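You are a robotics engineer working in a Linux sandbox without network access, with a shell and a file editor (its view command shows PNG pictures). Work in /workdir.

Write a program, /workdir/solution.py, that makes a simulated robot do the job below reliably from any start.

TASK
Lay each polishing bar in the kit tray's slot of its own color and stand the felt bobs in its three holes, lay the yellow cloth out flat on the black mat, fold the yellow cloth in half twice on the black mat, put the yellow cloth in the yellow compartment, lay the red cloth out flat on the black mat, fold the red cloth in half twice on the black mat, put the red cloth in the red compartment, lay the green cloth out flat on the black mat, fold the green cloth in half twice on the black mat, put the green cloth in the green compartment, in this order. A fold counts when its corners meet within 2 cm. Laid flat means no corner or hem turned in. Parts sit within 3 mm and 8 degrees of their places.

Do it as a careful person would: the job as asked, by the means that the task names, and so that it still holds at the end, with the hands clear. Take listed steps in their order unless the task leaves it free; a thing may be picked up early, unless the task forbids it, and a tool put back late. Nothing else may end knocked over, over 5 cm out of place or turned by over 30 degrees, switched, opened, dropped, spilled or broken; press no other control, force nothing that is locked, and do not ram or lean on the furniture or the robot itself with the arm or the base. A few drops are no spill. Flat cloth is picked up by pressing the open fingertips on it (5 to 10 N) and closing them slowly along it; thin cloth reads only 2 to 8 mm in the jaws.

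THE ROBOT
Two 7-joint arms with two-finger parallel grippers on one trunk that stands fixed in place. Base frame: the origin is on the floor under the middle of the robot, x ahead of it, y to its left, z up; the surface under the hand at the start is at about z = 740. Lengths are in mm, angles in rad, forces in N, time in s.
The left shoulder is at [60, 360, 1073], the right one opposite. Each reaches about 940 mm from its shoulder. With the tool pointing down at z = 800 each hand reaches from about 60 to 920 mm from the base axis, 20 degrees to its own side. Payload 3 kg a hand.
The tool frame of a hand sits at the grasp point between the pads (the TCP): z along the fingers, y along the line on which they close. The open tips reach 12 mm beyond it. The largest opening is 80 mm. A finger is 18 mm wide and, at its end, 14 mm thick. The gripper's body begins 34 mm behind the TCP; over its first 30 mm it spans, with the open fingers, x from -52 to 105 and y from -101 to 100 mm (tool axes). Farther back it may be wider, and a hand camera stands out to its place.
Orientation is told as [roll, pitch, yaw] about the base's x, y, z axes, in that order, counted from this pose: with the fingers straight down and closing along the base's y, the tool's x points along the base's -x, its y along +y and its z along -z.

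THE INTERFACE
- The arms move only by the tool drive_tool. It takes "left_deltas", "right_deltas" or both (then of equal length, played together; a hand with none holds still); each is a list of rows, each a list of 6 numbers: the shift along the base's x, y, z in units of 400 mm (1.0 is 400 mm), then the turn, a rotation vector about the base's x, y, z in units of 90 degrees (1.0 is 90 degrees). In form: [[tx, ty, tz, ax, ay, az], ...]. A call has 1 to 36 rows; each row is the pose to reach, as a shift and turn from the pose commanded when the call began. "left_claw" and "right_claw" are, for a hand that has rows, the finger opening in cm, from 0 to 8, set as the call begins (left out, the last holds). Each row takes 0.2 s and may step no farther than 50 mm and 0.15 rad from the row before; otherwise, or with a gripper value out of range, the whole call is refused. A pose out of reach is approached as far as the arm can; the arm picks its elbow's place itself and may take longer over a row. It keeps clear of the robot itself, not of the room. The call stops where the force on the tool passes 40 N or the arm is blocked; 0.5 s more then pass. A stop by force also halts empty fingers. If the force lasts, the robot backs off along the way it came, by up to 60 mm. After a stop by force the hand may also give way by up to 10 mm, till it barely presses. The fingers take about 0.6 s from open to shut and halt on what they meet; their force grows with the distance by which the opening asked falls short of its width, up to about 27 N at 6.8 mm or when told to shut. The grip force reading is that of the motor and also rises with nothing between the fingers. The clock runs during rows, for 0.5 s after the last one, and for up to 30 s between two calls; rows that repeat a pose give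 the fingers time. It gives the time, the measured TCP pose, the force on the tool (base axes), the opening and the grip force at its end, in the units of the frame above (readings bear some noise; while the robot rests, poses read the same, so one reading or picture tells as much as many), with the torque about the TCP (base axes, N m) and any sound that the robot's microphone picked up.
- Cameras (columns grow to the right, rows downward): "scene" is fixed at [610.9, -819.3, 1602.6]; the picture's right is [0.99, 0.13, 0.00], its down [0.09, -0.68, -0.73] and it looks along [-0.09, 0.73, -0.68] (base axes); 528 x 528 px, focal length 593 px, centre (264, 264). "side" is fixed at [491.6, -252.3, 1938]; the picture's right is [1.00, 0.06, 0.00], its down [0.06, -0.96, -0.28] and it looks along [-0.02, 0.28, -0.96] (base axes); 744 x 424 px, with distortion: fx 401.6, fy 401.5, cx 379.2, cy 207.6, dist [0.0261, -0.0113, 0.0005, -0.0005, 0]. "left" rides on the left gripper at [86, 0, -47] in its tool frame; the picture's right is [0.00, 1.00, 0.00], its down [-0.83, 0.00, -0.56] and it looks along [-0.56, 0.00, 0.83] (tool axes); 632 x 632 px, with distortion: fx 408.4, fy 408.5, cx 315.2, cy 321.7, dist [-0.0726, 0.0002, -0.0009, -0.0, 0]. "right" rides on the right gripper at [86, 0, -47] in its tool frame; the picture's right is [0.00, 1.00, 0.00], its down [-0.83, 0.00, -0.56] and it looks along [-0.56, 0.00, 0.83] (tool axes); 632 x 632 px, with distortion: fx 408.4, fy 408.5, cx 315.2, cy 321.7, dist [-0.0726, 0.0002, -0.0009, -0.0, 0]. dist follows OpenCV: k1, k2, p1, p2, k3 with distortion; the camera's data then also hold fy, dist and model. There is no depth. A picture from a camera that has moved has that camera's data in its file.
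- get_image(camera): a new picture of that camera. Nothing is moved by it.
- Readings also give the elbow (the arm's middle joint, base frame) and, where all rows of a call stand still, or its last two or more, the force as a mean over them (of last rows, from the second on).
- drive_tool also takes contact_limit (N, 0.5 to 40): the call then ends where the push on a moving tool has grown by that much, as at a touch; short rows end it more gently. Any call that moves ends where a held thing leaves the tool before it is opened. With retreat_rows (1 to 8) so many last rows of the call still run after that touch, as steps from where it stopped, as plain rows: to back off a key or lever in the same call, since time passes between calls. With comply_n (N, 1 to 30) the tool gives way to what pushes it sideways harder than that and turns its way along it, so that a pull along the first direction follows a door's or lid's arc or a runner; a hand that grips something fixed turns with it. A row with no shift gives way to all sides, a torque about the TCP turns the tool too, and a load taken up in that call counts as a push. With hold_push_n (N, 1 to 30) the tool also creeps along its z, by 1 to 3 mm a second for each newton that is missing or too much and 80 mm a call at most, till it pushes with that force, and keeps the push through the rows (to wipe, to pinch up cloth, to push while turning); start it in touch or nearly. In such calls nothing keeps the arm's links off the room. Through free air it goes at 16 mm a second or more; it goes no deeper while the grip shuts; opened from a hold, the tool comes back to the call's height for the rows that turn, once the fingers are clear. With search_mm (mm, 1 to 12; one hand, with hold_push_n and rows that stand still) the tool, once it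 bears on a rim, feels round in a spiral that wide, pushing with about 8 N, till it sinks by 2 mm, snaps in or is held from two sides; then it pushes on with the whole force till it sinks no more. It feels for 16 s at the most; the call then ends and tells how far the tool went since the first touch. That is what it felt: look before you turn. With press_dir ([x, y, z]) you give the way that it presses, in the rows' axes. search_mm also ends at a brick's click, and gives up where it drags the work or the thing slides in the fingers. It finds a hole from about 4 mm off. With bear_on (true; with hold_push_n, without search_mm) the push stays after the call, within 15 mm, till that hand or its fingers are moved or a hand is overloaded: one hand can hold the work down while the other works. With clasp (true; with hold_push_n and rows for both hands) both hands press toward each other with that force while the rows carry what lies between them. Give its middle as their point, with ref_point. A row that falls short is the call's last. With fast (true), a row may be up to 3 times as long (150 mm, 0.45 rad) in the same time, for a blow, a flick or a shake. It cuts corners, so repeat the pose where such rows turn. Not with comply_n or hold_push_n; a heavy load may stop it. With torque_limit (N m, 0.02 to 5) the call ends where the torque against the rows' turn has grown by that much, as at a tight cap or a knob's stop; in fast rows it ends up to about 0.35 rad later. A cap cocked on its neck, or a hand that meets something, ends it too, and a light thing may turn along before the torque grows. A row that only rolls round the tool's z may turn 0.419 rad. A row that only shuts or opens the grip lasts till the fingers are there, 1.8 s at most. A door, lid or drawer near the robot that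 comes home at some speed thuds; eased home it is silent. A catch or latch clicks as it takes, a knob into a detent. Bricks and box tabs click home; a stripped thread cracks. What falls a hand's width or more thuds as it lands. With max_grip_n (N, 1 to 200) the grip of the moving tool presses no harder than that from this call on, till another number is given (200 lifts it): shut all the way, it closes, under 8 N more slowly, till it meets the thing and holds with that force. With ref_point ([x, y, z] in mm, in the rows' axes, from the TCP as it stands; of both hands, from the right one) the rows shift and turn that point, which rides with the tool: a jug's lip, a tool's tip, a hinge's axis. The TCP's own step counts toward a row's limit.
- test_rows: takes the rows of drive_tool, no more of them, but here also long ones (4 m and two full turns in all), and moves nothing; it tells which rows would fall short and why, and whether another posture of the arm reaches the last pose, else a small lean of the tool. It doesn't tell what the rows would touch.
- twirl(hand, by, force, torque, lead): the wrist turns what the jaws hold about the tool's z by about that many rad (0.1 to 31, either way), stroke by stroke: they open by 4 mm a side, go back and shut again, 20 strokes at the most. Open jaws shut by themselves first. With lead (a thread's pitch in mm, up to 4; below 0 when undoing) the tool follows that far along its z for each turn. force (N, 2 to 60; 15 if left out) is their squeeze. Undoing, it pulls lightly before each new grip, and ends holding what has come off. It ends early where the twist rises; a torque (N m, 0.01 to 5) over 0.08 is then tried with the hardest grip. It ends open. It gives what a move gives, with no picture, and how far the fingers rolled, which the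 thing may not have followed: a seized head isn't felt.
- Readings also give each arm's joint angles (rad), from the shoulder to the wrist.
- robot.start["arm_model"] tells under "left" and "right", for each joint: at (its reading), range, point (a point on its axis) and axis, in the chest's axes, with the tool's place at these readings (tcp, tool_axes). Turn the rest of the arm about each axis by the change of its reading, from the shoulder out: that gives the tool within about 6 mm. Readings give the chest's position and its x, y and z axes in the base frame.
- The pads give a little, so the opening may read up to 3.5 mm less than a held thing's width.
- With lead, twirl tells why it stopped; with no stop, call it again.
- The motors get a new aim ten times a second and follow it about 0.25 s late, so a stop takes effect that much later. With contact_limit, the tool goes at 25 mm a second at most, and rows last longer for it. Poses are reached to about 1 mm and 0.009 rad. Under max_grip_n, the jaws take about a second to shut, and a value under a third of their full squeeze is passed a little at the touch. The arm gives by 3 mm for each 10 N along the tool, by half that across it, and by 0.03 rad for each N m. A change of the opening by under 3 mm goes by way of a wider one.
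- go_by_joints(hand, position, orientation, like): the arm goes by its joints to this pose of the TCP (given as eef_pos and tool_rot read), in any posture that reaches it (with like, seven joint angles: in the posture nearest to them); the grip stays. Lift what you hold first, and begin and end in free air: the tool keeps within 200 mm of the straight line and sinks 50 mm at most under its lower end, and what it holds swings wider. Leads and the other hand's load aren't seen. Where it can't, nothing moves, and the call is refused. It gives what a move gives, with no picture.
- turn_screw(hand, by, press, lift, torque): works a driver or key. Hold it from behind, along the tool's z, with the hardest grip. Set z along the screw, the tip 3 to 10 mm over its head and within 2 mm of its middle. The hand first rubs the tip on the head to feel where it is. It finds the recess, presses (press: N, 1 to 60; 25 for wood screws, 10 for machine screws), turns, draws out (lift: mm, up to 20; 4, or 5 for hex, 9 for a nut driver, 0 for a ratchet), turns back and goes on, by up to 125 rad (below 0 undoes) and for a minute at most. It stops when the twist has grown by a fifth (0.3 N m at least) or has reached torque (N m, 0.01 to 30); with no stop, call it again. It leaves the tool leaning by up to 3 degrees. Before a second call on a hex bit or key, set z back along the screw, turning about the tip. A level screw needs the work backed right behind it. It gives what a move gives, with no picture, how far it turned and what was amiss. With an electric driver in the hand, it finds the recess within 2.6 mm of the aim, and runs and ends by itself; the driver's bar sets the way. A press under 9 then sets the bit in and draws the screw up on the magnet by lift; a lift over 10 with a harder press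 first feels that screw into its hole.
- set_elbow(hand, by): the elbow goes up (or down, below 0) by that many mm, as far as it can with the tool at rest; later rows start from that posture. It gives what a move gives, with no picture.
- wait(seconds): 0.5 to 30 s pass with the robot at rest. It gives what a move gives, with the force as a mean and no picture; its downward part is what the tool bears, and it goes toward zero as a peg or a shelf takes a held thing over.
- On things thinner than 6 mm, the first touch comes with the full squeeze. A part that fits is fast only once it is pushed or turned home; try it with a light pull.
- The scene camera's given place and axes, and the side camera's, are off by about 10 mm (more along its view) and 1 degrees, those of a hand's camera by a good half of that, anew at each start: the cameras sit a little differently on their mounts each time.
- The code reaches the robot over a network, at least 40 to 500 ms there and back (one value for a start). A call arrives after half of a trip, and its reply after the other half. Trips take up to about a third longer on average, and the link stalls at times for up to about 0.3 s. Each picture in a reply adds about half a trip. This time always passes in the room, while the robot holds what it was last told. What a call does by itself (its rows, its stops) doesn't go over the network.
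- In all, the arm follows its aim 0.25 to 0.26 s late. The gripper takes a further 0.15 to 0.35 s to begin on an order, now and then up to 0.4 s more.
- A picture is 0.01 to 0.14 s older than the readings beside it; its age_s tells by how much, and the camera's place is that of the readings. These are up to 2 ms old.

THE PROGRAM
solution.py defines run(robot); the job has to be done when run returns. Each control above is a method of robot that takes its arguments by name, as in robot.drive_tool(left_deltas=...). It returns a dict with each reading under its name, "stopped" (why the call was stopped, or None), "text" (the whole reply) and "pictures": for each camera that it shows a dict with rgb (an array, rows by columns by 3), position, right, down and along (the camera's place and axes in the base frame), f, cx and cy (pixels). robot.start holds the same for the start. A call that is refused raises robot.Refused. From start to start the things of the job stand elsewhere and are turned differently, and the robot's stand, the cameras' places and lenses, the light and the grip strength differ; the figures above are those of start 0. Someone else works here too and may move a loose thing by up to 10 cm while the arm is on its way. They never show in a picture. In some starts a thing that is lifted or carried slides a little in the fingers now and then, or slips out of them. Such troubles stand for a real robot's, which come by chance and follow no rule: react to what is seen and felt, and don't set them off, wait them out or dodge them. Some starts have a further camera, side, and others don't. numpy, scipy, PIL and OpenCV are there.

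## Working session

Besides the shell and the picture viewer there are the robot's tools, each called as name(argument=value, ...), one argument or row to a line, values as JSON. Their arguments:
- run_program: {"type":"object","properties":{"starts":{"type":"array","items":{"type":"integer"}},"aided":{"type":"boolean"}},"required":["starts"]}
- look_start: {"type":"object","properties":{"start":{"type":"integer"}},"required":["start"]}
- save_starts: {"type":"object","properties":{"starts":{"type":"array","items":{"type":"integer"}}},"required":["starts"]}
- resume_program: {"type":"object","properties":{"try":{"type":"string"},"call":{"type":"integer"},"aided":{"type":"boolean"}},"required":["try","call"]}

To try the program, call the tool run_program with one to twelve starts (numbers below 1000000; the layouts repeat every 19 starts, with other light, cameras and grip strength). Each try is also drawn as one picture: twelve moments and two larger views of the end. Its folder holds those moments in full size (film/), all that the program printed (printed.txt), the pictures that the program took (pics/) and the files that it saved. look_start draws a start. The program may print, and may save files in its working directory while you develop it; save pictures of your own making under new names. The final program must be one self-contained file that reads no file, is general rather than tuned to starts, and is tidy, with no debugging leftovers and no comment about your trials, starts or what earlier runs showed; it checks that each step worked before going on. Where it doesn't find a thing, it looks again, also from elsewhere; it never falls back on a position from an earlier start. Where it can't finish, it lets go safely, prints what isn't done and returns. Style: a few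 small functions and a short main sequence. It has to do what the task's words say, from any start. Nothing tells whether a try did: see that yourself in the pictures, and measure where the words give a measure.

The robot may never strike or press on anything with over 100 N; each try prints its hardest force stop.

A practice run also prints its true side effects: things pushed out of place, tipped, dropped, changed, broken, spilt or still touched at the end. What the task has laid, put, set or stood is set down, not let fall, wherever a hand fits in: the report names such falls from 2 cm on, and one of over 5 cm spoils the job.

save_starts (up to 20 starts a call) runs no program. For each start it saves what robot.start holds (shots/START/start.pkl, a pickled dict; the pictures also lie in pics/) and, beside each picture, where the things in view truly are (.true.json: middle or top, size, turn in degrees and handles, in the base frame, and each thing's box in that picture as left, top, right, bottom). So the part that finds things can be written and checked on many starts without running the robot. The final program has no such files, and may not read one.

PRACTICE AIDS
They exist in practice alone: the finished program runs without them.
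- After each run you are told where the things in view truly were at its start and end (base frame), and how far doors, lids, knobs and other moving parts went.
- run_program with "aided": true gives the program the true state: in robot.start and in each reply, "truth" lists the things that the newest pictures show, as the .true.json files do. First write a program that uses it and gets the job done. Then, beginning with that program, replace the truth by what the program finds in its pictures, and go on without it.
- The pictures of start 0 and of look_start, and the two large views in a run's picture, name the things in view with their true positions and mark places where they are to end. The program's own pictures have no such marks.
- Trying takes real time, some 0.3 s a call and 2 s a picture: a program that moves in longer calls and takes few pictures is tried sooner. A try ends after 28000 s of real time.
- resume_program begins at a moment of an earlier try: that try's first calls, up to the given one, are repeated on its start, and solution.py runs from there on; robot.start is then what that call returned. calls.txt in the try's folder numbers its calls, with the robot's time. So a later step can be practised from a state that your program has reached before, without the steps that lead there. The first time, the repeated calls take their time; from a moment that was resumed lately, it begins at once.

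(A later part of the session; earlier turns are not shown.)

View /workdir/tmp/a.png

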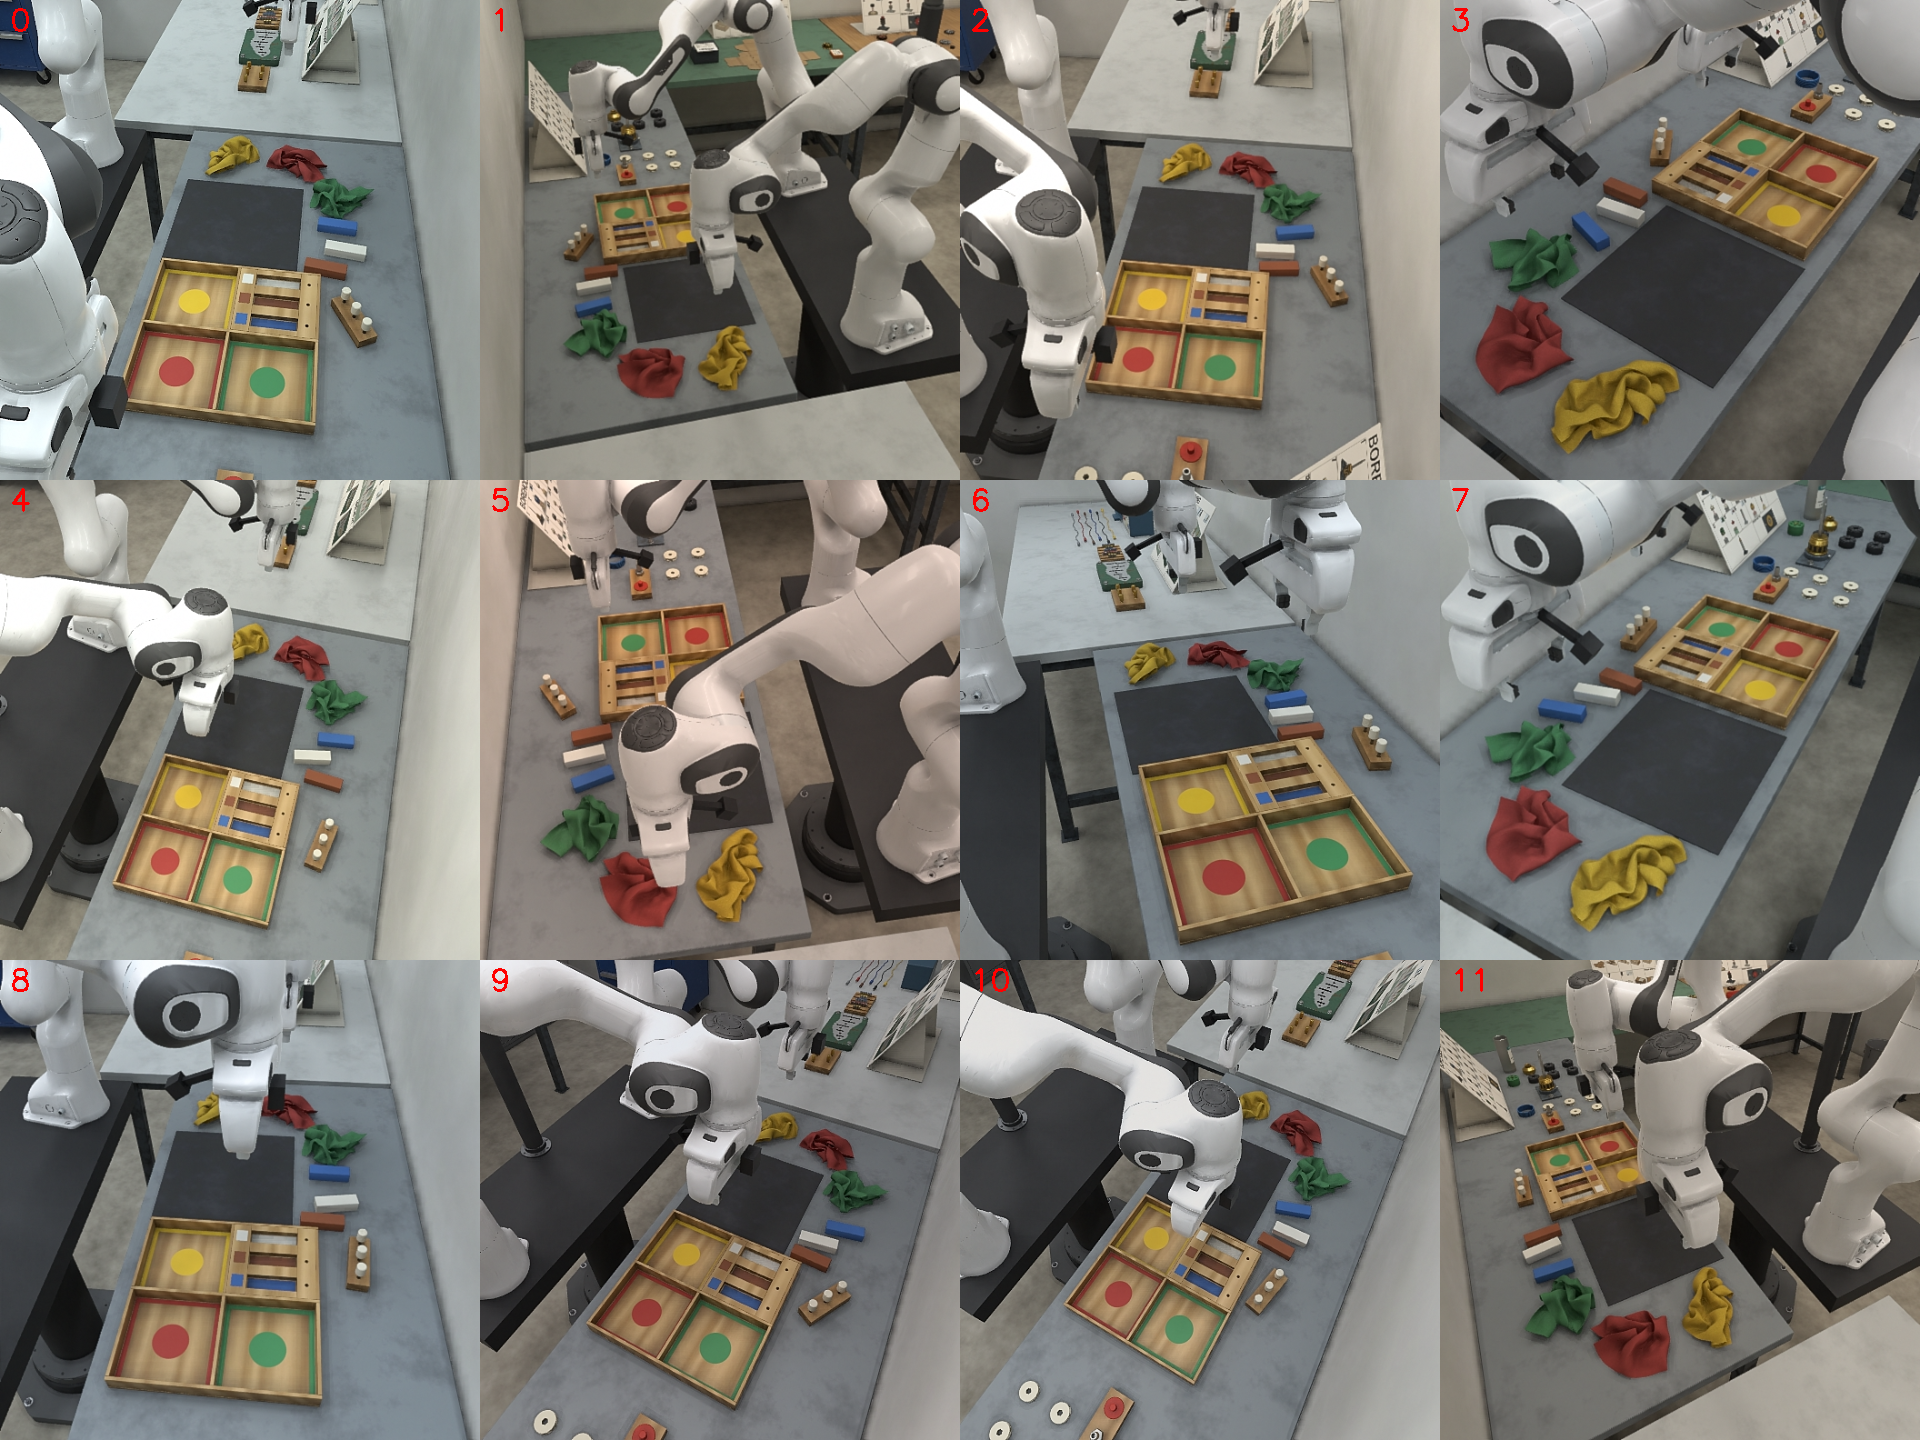

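View /workdir/tmp/b.png

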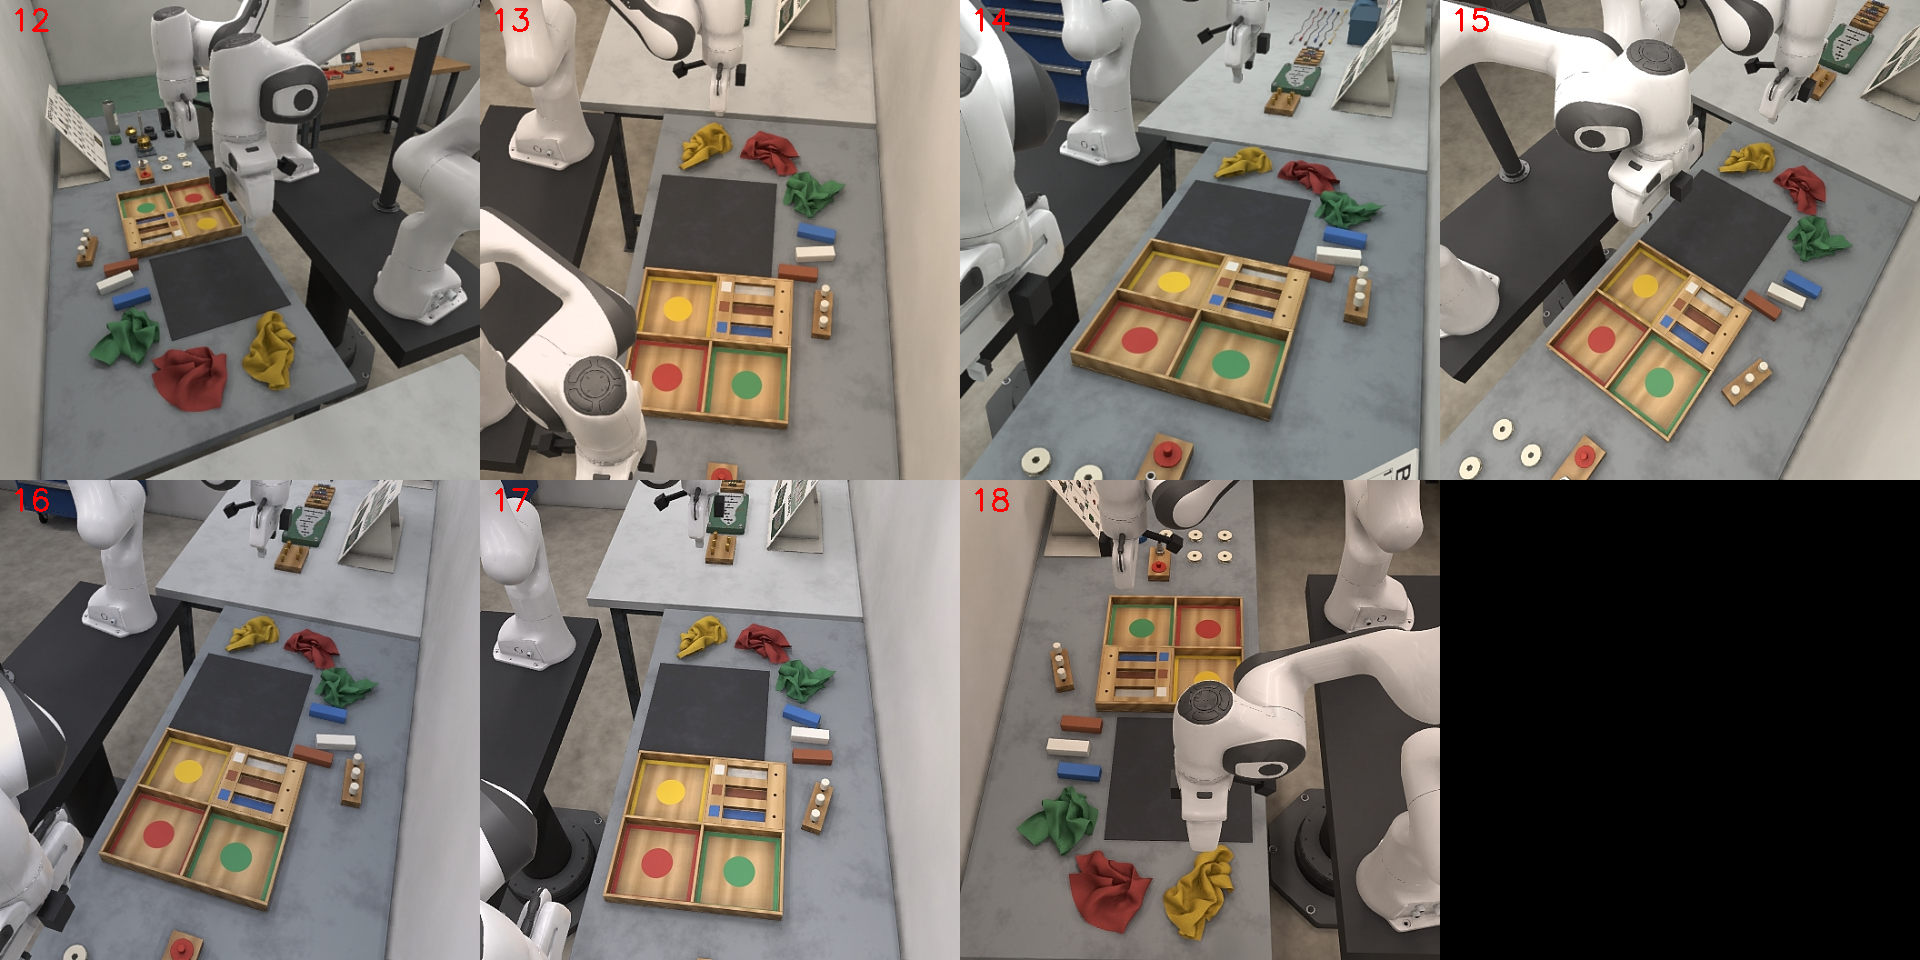

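```bash
cd /workdir && python3 -c "
import json,glob
for s in range(19):
    T={}
    for f in glob.glob(f'shots/{s}/pics/*.true.json'):
        for t in json.load(open(f))['things']:
            T[(t['name'],tuple(t.get('centre',t.get('top',[]))))]=t
    print('---',s)
    o=[]
    for (n,c),t in sorted(T.items()):
        if any(w in n for w in ['polishing','bob','cloth','mat','compart']):
            o.append(f\"{n.split()[0][:3]}{n.split()[-1][:4]} {[int(x) for x in c]} {t.get('yaw','')}\"+(f\" {t.get('size')}\" if s<1 or 'mat' in n else ''))
        else: o.append('*'+n+str([int(x) for x in c]))
    print('; '.join(o))
"; python3 -c "
import numpy,scipy,cv2,PIL; print(numpy.__version__,scipy.__version__,cv2.__version__,PIL.__version__)
import importlib
for m in ['matplotlib','mujoco','torch','numba','skimage','sklearn']:
    try: importlib.import_module(m); print(m,'ok')
    except Exception as e: print(m,'no')
"
```

```text
--- 0
blamat [480, 130, 743] -90.0 [300.0, 300.0]; blubar [714, 140, 752] -94.0 [28.0, 90.0, 24.0]; brobar [690, 1, 752] -97.0 [28.0, 90.0, 24.0]; *cream impeller[385, -550, 746]; *cream impeller[467, -550, 746]; felbob [728, -94, 772] -62.0 [18.0, 18.0, 52.0]; felbob [747, -129, 772] -62.0 [18.0, 18.0, 52.0]; felbob [766, -165, 772] -62.0 [18.0, 18.0, 52.0]; greclot [716, 236, 755]  None; grecomp [593, -288, 746] -90.0 [160.0, 160.0]; *hose tail[560, -545, 776]; redclot [602, 380, 753]  None; redcomp [427, -288, 746] -90.0 [160.0, 160.0]; whibar [732, 62, 752] -96.0 [28.0, 90.0, 24.0]; yelclot [430, 384, 755]  None; yelcomp [427, -122, 746] -90.0 [160.0, 160.0]
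--- 1
blamat [480, 130, 743] -90.0 [300.0, 300.0]; blubar [722, 137, 752] -81.0; brobar [690, -2, 752] -92.0; felbob [721, -172, 772] -120.0; felbob [741, -137, 772] -120.0; felbob [761, -102, 772] -120.0; greclot [716, 236, 755] ; grecomp [593, -288, 746] -90.0; *narrow drilled block[741, -137, 751]; poltray [510, -205, 757] -90.0; redclot [602, 380, 753] ; redcomp [427, -288, 746] -90.0; *red poppet[560, -489, 765]; whibar [714, 56, 752] -87.0; yelclot [430, 384, 755] ; yelcomp [427, -122, 746] -90.0
--- 2
blamat [480, 130, 743] -90.0 [300.0, 300.0]; blubar [736, 131, 752] -77.0; brobar [701, 0, 752] -83.0; *cream impeller[385, -550, 746]; *cream impeller[467, -550, 746]; felbob [797, 0, 772] -66.0; felbob [813, -37, 772] -66.0; felbob [830, -73, 772] -66.0; greclot [716, 236, 755] ; grecomp [593, -288, 746] -90.0; *hose tail[560, -545, 776]; redclot [602, 380, 753] ; redcomp [427, -288, 746] -90.0; whibar [690, 58, 752] -87.0; yelclot [430, 384, 755] ; yelcomp [427, -122, 746] -90.0
--- 3
blamat [480, 130, 743] -90.0 [300.0, 300.0]; blubar [692, 132, 752] -108.0; brobar [712, 5, 752] -87.0; felbob [727, -130, 772] -59.0; felbob [748, -164, 772] -59.0; felbob [768, -198, 772] -59.0; greclot [716, 236, 755] ; grecomp [593, -288, 746] -90.0; *narrow drilled block[748, -164, 751]; poltray [510, -205, 757] -90.0; redclot [602, 380, 753] ; redcomp [427, -288, 746] -90.0; *red poppet[560, -489, 765]; whibar [680, 59, 752] -82.0; yelclot [430, 384, 755] ; yelcomp [427, -122, 746] -90.0
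--- 4
blamat [480, 130, 743] -90.0 [300.0, 300.0]; blubar [741, 123, 752] -82.0; brobar [731, -1, 752] -95.0; felbob [748, -206, 772] -100.0; felbob [755, -167, 772] -100.0; felbob [762, -127, 772] -100.0; greclot [716, 236, 755] ; grecomp [593, -288, 746] -90.0; *narrow drilled block[755, -167, 751]; poltray [510, -205, 757] -90.0; redclot [602, 380, 753] ; redcomp [427, -288, 746] -90.0; whibar [693, 59, 752] -78.0; yelclot [430, 384, 755] ; yelcomp [427, -122, 746] -90.0
--- 5
blamat [480, 130, 743] -90.0 [300.0, 300.0]; blubar [699, 124, 752] -73.0; *brass taper plug[416, 784, 769]; brobar [701, 3, 752] -83.0; felbob [762, -82, 772] -62.0; felbob [781, -117, 772] -62.0; felbob [800, -152, 772] -62.0; greclot [716, 237, 755] ; grecomp [593, -288, 746] -90.0; *narrow drilled block[781, -117, 751]; poltray [510, -205, 757] -90.0; redclot [602, 380, 753] ; redcomp [427, -288, 746] -90.0; whibar [717, 60, 752] -82.0; yelclot [429, 384, 755] ; yelcomp [427, -122, 746] -90.0
--- 6
blamat [480, 130, 743] -90.0 [300.0, 300.0]; blubar [697, 130, 752] -88.0; brobar [678, 6, 752] -93.0; felbob [782, -113, 772] -102.0; felbob [790, -74, 772] -102.0; felbob [798, -35, 772] -102.0; greclot [716, 237, 755] ; grecomp [593, -288, 746] -90.0; *narrow drilled block[790, -74, 751]; poltray [510, -205, 757] -90.0; redclot [602, 380, 753] ; redcomp [427, -288, 746] -90.0; whibar [684, 70, 752] -95.0; yelclot [429, 384, 755] ; yelcomp [427, -122, 746] -90.0
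--- 7
blamat [480, 130, 743] -90.0 [300.0, 300.0]; blubar [738, 131, 752] -76.0; brobar [690, -2, 752] -92.0; felbob [746, -133, 772] -85.0; felbob [749, -173, 772] -85.0; felbob [753, -212, 772] -85.0; greclot [716, 236, 755] ; grecomp [593, -288, 746] -90.0; *narrow drilled block[749, -173, 751]; poltray [510, -205, 757] -90.0; redclot [602, 380, 753] ; redcomp [427, -288, 746] -90.0; whibar [707, 57, 752] -77.0; yelclot [430, 384, 755] ; yelcomp [427, -122, 746] -90.0
--- 8
blamat [480, 130, 743] -90.0 [300.0, 300.0]; blubar [709, 144, 752] -91.0; brobar [690, -2, 752] -92.0; felbob [753, -141, 772] -96.0; felbob [757, -101, 772] -96.0; felbob [761, -61, 772] -96.0; greclot [716, 236, 755] ; grecomp [593, -288, 746] -90.0; *narrow drilled block[757, -101, 751]; poltray [510, -205, 757] -90.0; redclot [602, 380, 753] ; redcomp [427, -288, 746] -90.0; whibar [721, 51, 752] -81.0; yelclot [430, 384, 755] ; yelcomp [427, -122, 746] -90.0
--- 9
blamat [480, 130, 743] -90.0 [300.0, 300.0]; blubar [738, 111, 752] -79.0; brobar [690, -2, 752] -92.0; felbob [736, -133, 772] -120.0; felbob [756, -98, 772] -120.0; felbob [776, -63, 772] -120.0; greclot [716, 236, 755] ; grecomp [593, -288, 746] -90.0; *narrow drilled block[756, -98, 751]; poltray [510, -205, 757] -90.0; redclot [602, 380, 753] ; redcomp [427, -288, 746] -90.0; whibar [691, 50, 752] -83.0; yelclot [430, 384, 755] ; yelcomp [427, -122, 746] -90.0
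--- 10
blamat [480, 130, 743] -90.0 [300.0, 300.0]; blubar [698, 123, 752] -72.0; brobar [700, 5, 752] -93.0; felbob [720, -153, 772] -103.0; felbob [729, -114, 772] -103.0; felbob [737, -75, 772] -103.0; greclot [716, 237, 755] ; grecomp [593, -288, 746] -90.0; *narrow drilled block[729, -114, 751]; poltray [510, -205, 757] -90.0; redclot [602, 380, 753] ; redcomp [427, -288, 746] -90.0; whibar [720, 54, 752] -89.0; yelclot [429, 384, 755] ; yelcomp [427, -122, 746] -90.0
--- 11
blamat [480, 130, 743] -90.0 [300.0, 300.0]; blubar [713, 138, 752] -93.0; brobar [712, 13, 752] -88.0; felbob [721, -224, 772] -94.0; felbob [724, -184, 772] -94.0; felbob [727, -145, 772] -94.0; greclot [716, 237, 755] ; grecomp [593, -288, 746] -90.0; *narrow drilled block[724, -184, 751]; poltray [510, -205, 757] -90.0; redclot [602, 380, 753] ; redcomp [427, -288, 746] -90.0; whibar [723, 64, 752] -84.0; yelclot [429, 384, 755] ; yelcomp [427, -122, 746] -90.0
--- 12
blamat [480, 130, 743] -90.0 [300.0, 300.0]; blubar [695, 126, 752] -87.0; brobar [706, -3, 752] -92.0; felbob [782, -151, 772] -102.0; felbob [790, -112, 772] -102.0; felbob [799, -73, 772] -102.0; greclot [716, 237, 755] ; grecomp [593, -288, 746] -90.0; *narrow drilled block[790, -112, 751]; poltray [510, -205, 757] -90.0; redclot [602, 380, 753] ; redcomp [427, -288, 746] -90.0; whibar [727, 52, 752] -78.0; yelclot [429, 384, 755] ; yelcomp [427, -122, 746] -90.0
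--- 13
blamat [480, 130, 743] -90.0 [300.0, 300.0]; blubar [732, 120, 752] -99.0; brobar [690, -2, 752] -92.0; *cream impeller[385, -635, 746]; *cream impeller[385, -550, 746]; *cream impeller[467, -550, 746]; felbob [745, -146, 772] -93.0; felbob [747, -106, 772] -93.0; felbob [749, -66, 772] -93.0; greclot [716, 236, 755] ; grecomp [593, -288, 746] -90.0; redclot [602, 380, 753] ; redcomp [427, -288, 746] -90.0; whibar [729, 57, 752] -81.0; yelclot [430, 384, 755] ; yelcomp [427, -122, 746] -90.0
--- 14
blamat [480, 130, 743] -90.0 [300.0, 300.0]; blubar [728, 134, 752] -92.0; brobar [677, 1, 752] -95.0; *cream impeller[385, -635, 746]; *cream impeller[385, -550, 746]; *cream impeller[467, -550, 746]; felbob [775, -22, 772] -89.0; felbob [776, -62, 772] -89.0; felbob [777, -102, 772] -89.0; greclot [716, 236, 755] ; grecomp [593, -288, 746] -90.0; redclot [602, 380, 753] ; redcomp [427, -288, 746] -90.0; whibar [723, 61, 752] -80.0; yelclot [430, 384, 755] ; yelcomp [427, -122, 746] -90.0
--- 15
blamat [430, 180, 743] -90.0 [300.0, 300.0]; blubar [694, 154, 752] -88.0; brobar [640, 48, 752] -92.0; felbob [688, -167, 772] -108.0; felbob [700, -129, 772] -108.0; felbob [712, -91, 772] -108.0; greclot [666, 286, 755] ; grecomp [543, -238, 746] -90.0; poltray [460, -155, 757] -90.0; redclot [552, 430, 753] ; redcomp [377, -238, 746] -90.0; whibar [676, 103, 752] -84.0; yelclot [380, 434, 755] ; yelcomp [377, -72, 746] -90.0
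--- 16
blamat [480, 130, 743] -90.0 [300.0, 300.0]; blubar [695, 145, 752] -90.0; brobar [686, 1, 752] -91.0; *cream impeller[385, -635, 746]; *cream impeller[385, -550, 746]; *cream impeller[467, -550, 746]; felbob [784, -5, 772] -86.0; felbob [786, -45, 772] -86.0; felbob [789, -85, 772] -86.0; greclot [716, 236, 755] ; grecomp [593, -288, 746] -90.0; redclot [602, 380, 753] ; redcomp [427, -288, 746] -90.0; whibar [729, 58, 752] -76.0; yelclot [430, 384, 755] ; yelcomp [427, -122, 746] -90.0
--- 17
blamat [530, 180, 743] -90.0 [300.0, 300.0]; blubar [764, 173, 752] -109.0; brobar [789, 52, 752] -88.0; *cream impeller[435, -585, 746]; *cream impeller[435, -500, 746]; *cream impeller[517, -585, 746]; felbob [789, -119, 772] -106.0; felbob [800, -81, 772] -106.0; felbob [811, -42, 772] -106.0; greclot [766, 286, 755] ; grecomp [643, -238, 746] -90.0; redclot [652, 430, 753] ; redcomp [477, -238, 746] -90.0; whibar [784, 114, 752] -91.0; yelclot [480, 434, 755] ; yelcomp [477, -72, 746] -90.0
--- 18
blamat [480, 130, 743] -90.0 [300.0, 300.0]; blubar [696, 130, 752] -95.0; brobar [706, 8, 752] -95.0; felbob [761, -108, 772] -74.0; felbob [772, -146, 772] -74.0; felbob [783, -185, 772] -74.0; greclot [716, 237, 755] ; grecomp [593, -288, 746] -90.0; *narrow drilled block[772, -146, 751]; poltray [510, -205, 757] -90.0; redclot [602, 380, 753] ; redcomp [427, -288, 746] -90.0; *red poppet[560, -489, 765]; whibar [728, 70, 752] -93.0; yelclot [429, 384, 755] ; yelcomp [427, -122, 746] -90.0
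2.3.5 1.16.1 4.12.0 12.3.0
matplotlib no
mujoco ok
torch no
numba no
skimage no
sklearn no
```

```bash
cd /workdir && cat > base.py <<'EOF'
import time, pickle
import numpy as np, cv2
from scipy.spatial.transform import Rotation as Rot
R0=np.diag([-1.,1,-1])
def rot(yaw=0,pitch=0,roll=0):
    return Rot.from_euler('xyz',[roll,pitch,yaw]).as_matrix()@R0
class Bot:
    def __init__(s,robot):
        s.r=robot; s.last=robot.start
        s.cmd={h:s.meas(h) for h in('left','right')}
    def meas(s,h):
        r,p,y=s.last[h+'_tool_rot']
        return np.array(s.last[h+'_eef_pos'],float),rot(y,p,r)
    def rows(s,h,way,n=None,step=45,astep=.13):
        p0,Ra=s.cmd[h]; p,R=p0,Ra; out=[]
        for q,Q in way:
            q=np.array(q,float); Q=R if Q is None else Q
            rv=Rot.from_matrix(Q@R.T).as_rotvec()
            k=n or max(1,int(np.ceil(max(np.linalg.norm(q-p)/step,np.linalg.norm(rv)/astep))))
            for i in range(1,k+1):
                pi=p+(q-p)*i/k; Ri=Rot.from_rotvec(rv*i/k).as_matrix()@R
                out.append([*((pi-p0)/400),*(Rot.from_matrix(Ri@Ra.T).as_rotvec()/(np.pi/2))])
            p,R=q,Q
        return [[float(x) for x in r] for r in out],(p,R)
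    def go(s,left=None,right=None,n=None,step=45,hold=0,**kw):
        rows={};ends={}
        for h,w in(('left',left),('right',right)):
            if w is not None: rows[h],ends[h]=s.rows(h,w,n,step)
        m=max(len(r) for r in rows.values())+hold
        for h in rows: kw[h+'_deltas']=rows[h]+[rows[h][-1]]*(m-len(rows[h]))
        t=time.time()
        s.last=s.r.drive_tool(**kw)
        for h in rows:
            s.cmd[h]=ends[h] if not s.last['stopped'] and 'hold_push_n' not in kw else s.meas(h)
        L=s.last
        print('go',m,'rows t=%.1f real %.1f'%(L['t'],time.time()-t),[ (h,L[h+'_eef_pos'],L[h+'_tool_rot'],L[h+'_wrist_force'],L[h+'_width'],L[h+'_grip_force']) for h in rows],L['stopped'],list(L.get('pictures',{})))
        return s.last
EOF
cat base.py > solution.py; cat >> solution.py <<'EOF'
def run(robot):
    b=Bot(robot)
    print(robot.start.get('truth'))
    r=b.go(right=[([600,-150,1000],rot())],left=[([500,380,1000],rot(0,.5))])
    print(r['text']); print(r.keys()); print(r.get('truth'))
    t=time.time(); r=robot.get_image(camera='right'); print(time.time()-t, r['text'], r.keys())
    r=robot.get_image(camera='left')
    b.go(right=[([560,-120,900],rot(0,.5))],left=[([420,384,900],rot(0,.5))])
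    robot.get_image(camera='right');robot.get_image(camera='left')
    b.go(right=[([600,-120,830],rot(0,0))],left=[([600,384,900],rot(0,.5))])
    robot.get_image(camera='right');robot.get_image(camera='left')
    b.go(right=[([690,-125,850],rot(0,0))],left=[([690,236,900],rot(0,.5))])
    robot.get_image(camera='right');robot.get_image(camera='left')
    t=time.time(); r=robot.wait(seconds=5); print(time.time()-t,r['text'])
EOF
```

```text
(no output)
```

run_program(
  starts=[0],
  aided=true,
)

```text
start 0: the program ran to its end; ended at 14 s after 13 calls; force stops 0; side effects: none; picture: runs/003_start0/film.png
truly, at the start (base frame, mm): felt bob middle [728.0, -94.0, 772.0], turned -62.0 degrees; felt bob middle [747.0, -129.0, 772.0], turned -62.0 degrees; felt bob middle [766.0, -165.0, 772.0], turned -62.0 degrees; white polishing bar middle [732.0, 62.0, 752.0], turned -96.0 degrees; brown polishing bar middle [690.0, 1.0, 752.0], turned -97.0 degrees; blue polishing bar middle [714.0, 140.0, 752.0], turned -94.0 degrees; yellow cloth middle [430.0, 384.0, 755.0]; black mat top [480.0, 130.0, 743.0], turned -90.0 degrees; yellow compartment top [427.0, -122.0, 746.0], turned -90.0 degrees; red cloth middle [602.0, 380.0, 753.0]; red compartment top [427.0, -288.0, 746.0], turned -90.0 degrees; green cloth middle [716.0, 236.0, 755.0]; green compartment top [593.0, -288.0, 746.0], turned -90.0 degrees; cream impeller middle [385.0, -550.0, 746.0], turned -76.0 degrees; hose tail middle [560.0, -545.0, 776.0], turned -90.0 degrees; cream impeller middle [467.0, -550.0, 746.0], turned -68.0 degrees
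truly, at the end (base frame, mm): felt bob middle [728.0, -94.0, 772.0], turned -62.0 degrees; felt bob middle [747.0, -129.0, 772.0], turned -62.0 degrees; felt bob middle [766.0, -165.0, 772.0], turned -62.0 degrees; white polishing bar middle [732.0, 62.0, 752.0], turned -96.0 degrees; brown polishing bar middle [690.0, 1.0, 752.0], turned -97.0 degrees; blue polishing bar middle [714.0, 140.0, 752.0], turned -94.0 degrees; yellow cloth middle [430.0, 384.0, 755.0]; black mat top [480.0, 130.0, 743.0], turned -90.0 degrees; yellow compartment top [427.0, -122.0, 746.0], turned -90.0 degrees; red cloth middle [602.0, 380.0, 753.0]; red compartment top [427.0, -288.0, 746.0], turned -90.0 degrees; green cloth middle [716.0, 236.0, 755.0]; green compartment top [593.0, -288.0, 746.0], turned -90.0 degrees; narrow drilled block middle [747.0, -129.0, 751.0], turned -62.0 degrees; polishing kit tray middle [510.0, -205.0, 757.0], turned -90.0 degrees; red poppet middle [560.0, -489.0, 765.0], turned -90.0 degrees
.0], 'yaw': -90.0}, {'name': 'red cloth', 'centre': [602.0, 380.0, 753.0], 'corners': [[526.0, 360.0, 744.0], [669.0, 315.0, 745.0], [679.0, 398.0, 741.0], [574.0, 468.0, 745.0]], 'top_z': 782.0}, {'name': 'red compartment', 'top': [427.0, -288.0, 746.0], 'size': [160.0, 160.0], 'yaw': -90.0}, {'name': 'green cloth', 'centre': [716.0, 236.0, 755.0], 'corners': [[648.0, 213.0, 741.0], [706.0, 167.0, 758.0], [803.0, 272.0, 770.0], [710.0, 319.0, 754.0]], 'top_z': 789.0}, {'name': 'green compartment', 'top': [593.0, -288.0, 746.0], 'size': [160.0, 160.0], 'yaw': -90.0}, {'name': 'polishing kit tray', 'centre': [510.0, -205.0, 757.0], 'size': [338.0, 338.0, 34.0], 'yaw': -90.0, 'tilt': 0, 'foot_top_z': [740.0, 774.0]}, {'name': 'narrow drilled block', 'centre': [747.0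, -129.0, 751.0], 'size': [112.0, 40.0, 22.0], 'yaw': -62.0, 'tilt': 0, 'foot_top_z': [740.0, 762.0]}, {'name': 'red poppet', 'centre': [560.0, -489.0, 765.0], 'size': [40.0, 39.0, 30.0], 'yaw': -90.0, 'tilt': 0, 'foot_top_z': [750.0, 780.0]}]
2.043083667755127 taken dict_keys(['stopped', 'text', 'taken', 'truth', 'pictures'])
go 4 rows t=4.5 real 1.4 [('left', [420.8, 383.0, 901.0], [-0.004, 0.499, 0.0], [-0.5, 0.0, -0.3], 80.2, 0.0), ('right', [558.6, -121.3, 899.7], [0.003, 0.504, 0.0], [1.1, 0.5, -0.3], 80.1, 0.1)] None []
go 4 rows t=6.8 real 1.8 [('left', [600.5, 383.1, 900.3], [-0.004, 0.499, 0.0], [0.4, -0.8, -0.3], 80.2, 0.0), ('right', [598.5, -120.0, 828.7], [-0.003, 0.002, -0.002], [-0.5, 0.4, 0.5], 80.1, 0.0)] None []
go 4 rows t=8.3 real 1.2 [('left', [689.3, 236.9, 902.3], [0.0, 0.501, 0.002], [0.9, 0.7, 0.7], 80.2, 0.0), ('right', [689.2, -124.8, 849.0], [-0.003, 0.002, 0.0], [0.3, 0.3, -0.3], 80.1, 0.0)] None []
3.430182933807373 t: 14.1
left_eef_pos: [688.7, 236.6, 901.5]
left_tool_rot: [-0.003, 0.499, 0.0]
left_wrist_force: [-0.3, 0.1, 0.2]
left_mean force: [-0.01, 0.0, 0.06]
left_ft_torque: [-0.01, 0.01, -0.04]
left_width: 80.2
left_grip_force: 0.0
left_joint angles: [0.082, 0.799, 0.122, 1.271, 0.005, 1.566, 0.19]
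left_elbow: [343.8, 326.1, 1233.5]
right_eef_pos: [689.3, -125.4, 848.9]
right_tool_rot: [-0.003, 0.002, -0.002]
right_wrist_force: [-0.5, -0.5, -0.7]
right_mean force: [0.04, 0.0, 0.04]
right_ft_torque: [0.0, 0.01, 0.01]
right_width: 80.1
right_grip_force: 0.1
right_joint angles: [0.028, 0.693, 0.374, 1.709, -0.333, 0.805, 0.559]
right_elbow: [318.8, -322.1, 1265.0]
chest position: [-0.1, -0.0, 1072.9]
chest axes: [[1.0, 0.0, 0.0], [0.0, 1.0, 0.0], [0.0, 0.0, 1.0]]
```

```bash
cd /workdir; ls -R runs | tail -80
```

```text
runs:
002_start1
003_start0

runs/002_start1:
pics

runs/002_start1/pics:
000_left.json
000_left.png
000_right.json
000_right.png
000_scene.json
000_scene.png
000_side.json
000_side.png

runs/003_start0:
calls.txt
film
film.png
pics
printed.txt
solution.py

runs/003_start0/film:
00_0s.png
01_0s.png
02_7s.png
03_7s.png
04_7s.png
05_7s.png
06_14s.png
07_14s.png
08_14s.png
09_14s.png
10_14s.png
11_14s.png

runs/003_start0/pics:
000_left.json
000_left.png
000_right.json
000_right.png
000_scene.json
000_scene.png
000_side.json
000_side.png
002_right.json
002_right.png
003_left.json
003_left.png
005_right.json
005_right.png
006_left.json
006_left.png
009_right.json
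009_right.png
010_left.json
010_left.png
012_right.json
012_right.png
013_left.json
013_left.png
```

```bash
cd /workdir; cat runs/003_start0/calls.txt; cut -c1-400 runs/003_start0/printed.txt | head -40; cat > mont.py <<'EOF'
import sys,cv2,numpy as np,os
def mont(files,out='tmp/m.png',cols=3,size=632):
    ims=[]
    for f in files:
        im=cv2.imread(f); h,w=im.shape[:2]; s=size/max(h,w)
        im=cv2.resize(im,(int(round(w*s)),int(round(h*s))),interpolation=cv2.INTER_AREA if s<1 else cv2.INTER_CUBIC)
        c=np.zeros((size,size,3),np.uint8); c[:im.shape[0],:im.shape[1]]=im[:size,:size]
        cv2.putText(c,os.path.basename(f)[:-4],(5,18),0,.6,(255,0,255),2); ims.append(c)
    while len(ims)%cols: ims.append(ims[0]*0)
    cv2.imwrite(out,np.vstack([np.hstack(ims[i:i+cols]) for i in range(0,len(ims),cols)]))
if __name__=='__main__':
    mont(sys.argv[3:],cols=int(sys.argv[1]),size=int(sys.argv[2]))
EOF
cd runs/003_start0/pics; P=$PWD; cd /workdir; python3 mont.py 3 632 $P/002_right.png $P/005_right.png $P/009_right.png $P/012_right.png $P/003_left.png $P/006_left.png $P/010_left.png $P/013_left.png
```

```text
1 2.9 s drive_tool
2 2.9 s get_image
3 3.0 s get_image
4 4.5 s drive_tool
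5 4.5 s get_image
6 4.6 s get_image
7 6.8 s drive_tool
8 6.8 s get_image
9 6.9 s get_image
10 8.3 s drive_tool
11 8.4 s get_image
12 8.5 s get_image
13 14.1 s wait
[{'name': 'felt bob', 'centre': [728.0, -94.0, 772.0], 'size': [18.0, 18.0, 52.0], 'yaw': -62.0, 'tilt': 0, 'foot_top_z': [746.0, 798.0]}, {'name': 'felt bob', 'centre': [747.0, -129.0, 772.0], 'size': [18.0, 18.0, 52.0], 'yaw': -62.0, 'tilt': 0, 'foot_top_z': [746.0, 798.0]}, {'name': 'felt bob', 'centre': [766.0, -165.0, 772.0], 'size': [18.0, 18.0, 52.0], 'yaw': -62.0, 'tilt': 0, 'foot_top_z': 
go 11 rows t=2.9 real 2.6 [('left', [500.2, 379.2, 1000.7], [-0.004, 0.499, 0.0], [-0.7, -0.2, -0.2], 80.2, 0.1), ('right', [600.8, -148.7, 998.8], [-0.003, 0.002, 0.0], [0.1, -1.1, 0.4], 80.1, 0.0)] None []
t: 2.9
left_eef_pos: [500.2, 379.2, 1000.7]
left_tool_rot: [-0.004, 0.499, 0.0]
left_wrist_force: [-0.7, -0.2, -0.2]
left_ft_torque: [-0.02, -0.02, 0.0]
left_width: 80.2
left_grip_force: 0.1
left_joint angles: [-0.101, 0.066, 0.065, 2.131, -0.019, 1.443, -0.028]
left_elbow: [163.0, 364.8, 1385.3]
right_eef_pos: [600.8, -148.7, 998.8]
right_tool_rot: [-0.003, 0.002, 0.0]
right_wrist_force: [0.1, -1.1, 0.4]
right_ft_torque: [0.01, 0.0, 0.01]
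right_width: 80.1
right_grip_force: 0.0
right_joint angles: [-0.122, 0.201, 0.515, 2.035, -0.126, 0.939, 0.459]
right_elbow: [196.3, -336.0, 1366.0]
left joints allow a turn about the tool's z of: [3.491, -2.094]
right joints allow a turn about the tool's z of: [1.571, -4.538]
chest position: [-0.3, -0.1, 1072.9]
chest axes: [[1.0, 0.0, 0.0002], [0.0, 1.0, 0.0001], [-0.0002, -0.0001, 1.0]]
dict_keys(['stopped', 'text', 't', 'left_eef_pos', 'left_tool_rot', 'left_wrist_force', 'left_ft_torque', 'left_width', 'left_grip_force', 'left_joint angles', 'left_elbow', 'right_eef_pos', 'right_tool_rot', 'right_wrist_force', 'right_ft_torque', 'right_width', 'right_grip_force', 'right_joint angles', 'right_elbow', "left joints allow a turn about the tool's z of", "right joints allow a turn ab
[{'name': 'felt bob', 'centre': [728.0, -94.0, 772.0], 'size': [18.0, 18.0, 52.0], 'yaw': -62.0, 'tilt': 0, 'foot_top_z': [746.0, 798.0]}, {'name': 'felt bob', 'centre': [747.0, -129.0, 772.0], 'size': [18.0, 18.0, 52.0], 'yaw': -62.0, 'tilt': 0, 'foot_top_z': [746.0, 798.0]}, {'name': 'felt bob', 'centre': [766.0, -165.0, 772.0], 'size': [18.0, 18.0, 52.0], 'yaw': -62.0, 'tilt': 0, 'foot_top_z': 
2.043083667755127 taken dict_keys(['stopped', 'text', 'taken', 'truth', 'pictures'])
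go 4 rows t=4.5 real 1.4 [('left', [420.8, 383.0, 901.0], [-0.004, 0.499, 0.0], [-0.5, 0.0, -0.3], 80.2, 0.0), ('right', [558.6, -121.3, 899.7], [0.003, 0.504, 0.0], [1.1, 0.5, -0.3], 80.1, 0.1)] None []
go 4 rows t=6.8 real 1.8 [('left', [600.5, 383.1, 900.3], [-0.004, 0.499, 0.0], [0.4, -0.8, -0.3], 80.2, 0.0), ('right', [598.5, -120.0, 828.7], [-0.003, 0.002, -0.002], [-0.5, 0.4, 0.5], 80.1, 0.0)] None []
go 4 rows t=8.3 real 1.2 [('left', [689.3, 236.9, 902.3], [0.0, 0.501, 0.002], [0.9, 0.7, 0.7], 80.2, 0.0), ('right', [689.2, -124.8, 849.0], [-0.003, 0.002, 0.0], [0.3, 0.3, -0.3], 80.1, 0.0)] None []
3.430182933807373 t: 14.1
left_eef_pos: [688.7, 236.6, 901.5]
left_tool_rot: [-0.003, 0.499, 0.0]
left_wrist_force: [-0.3, 0.1, 0.2]
left_mean force: [-0.01, 0.0, 0.06]
left_ft_torque: [-0.01, 0.01, -0.04]
left_width: 80.2
left_grip_force: 0.0
left_joint angles: [0.082, 0.799, 0.122, 1.271, 0.005, 1.566, 0.19]
left_elbow: [343.8, 326.1, 1233.5]
right_eef_pos: [689.3, -125.4, 848.9]
```

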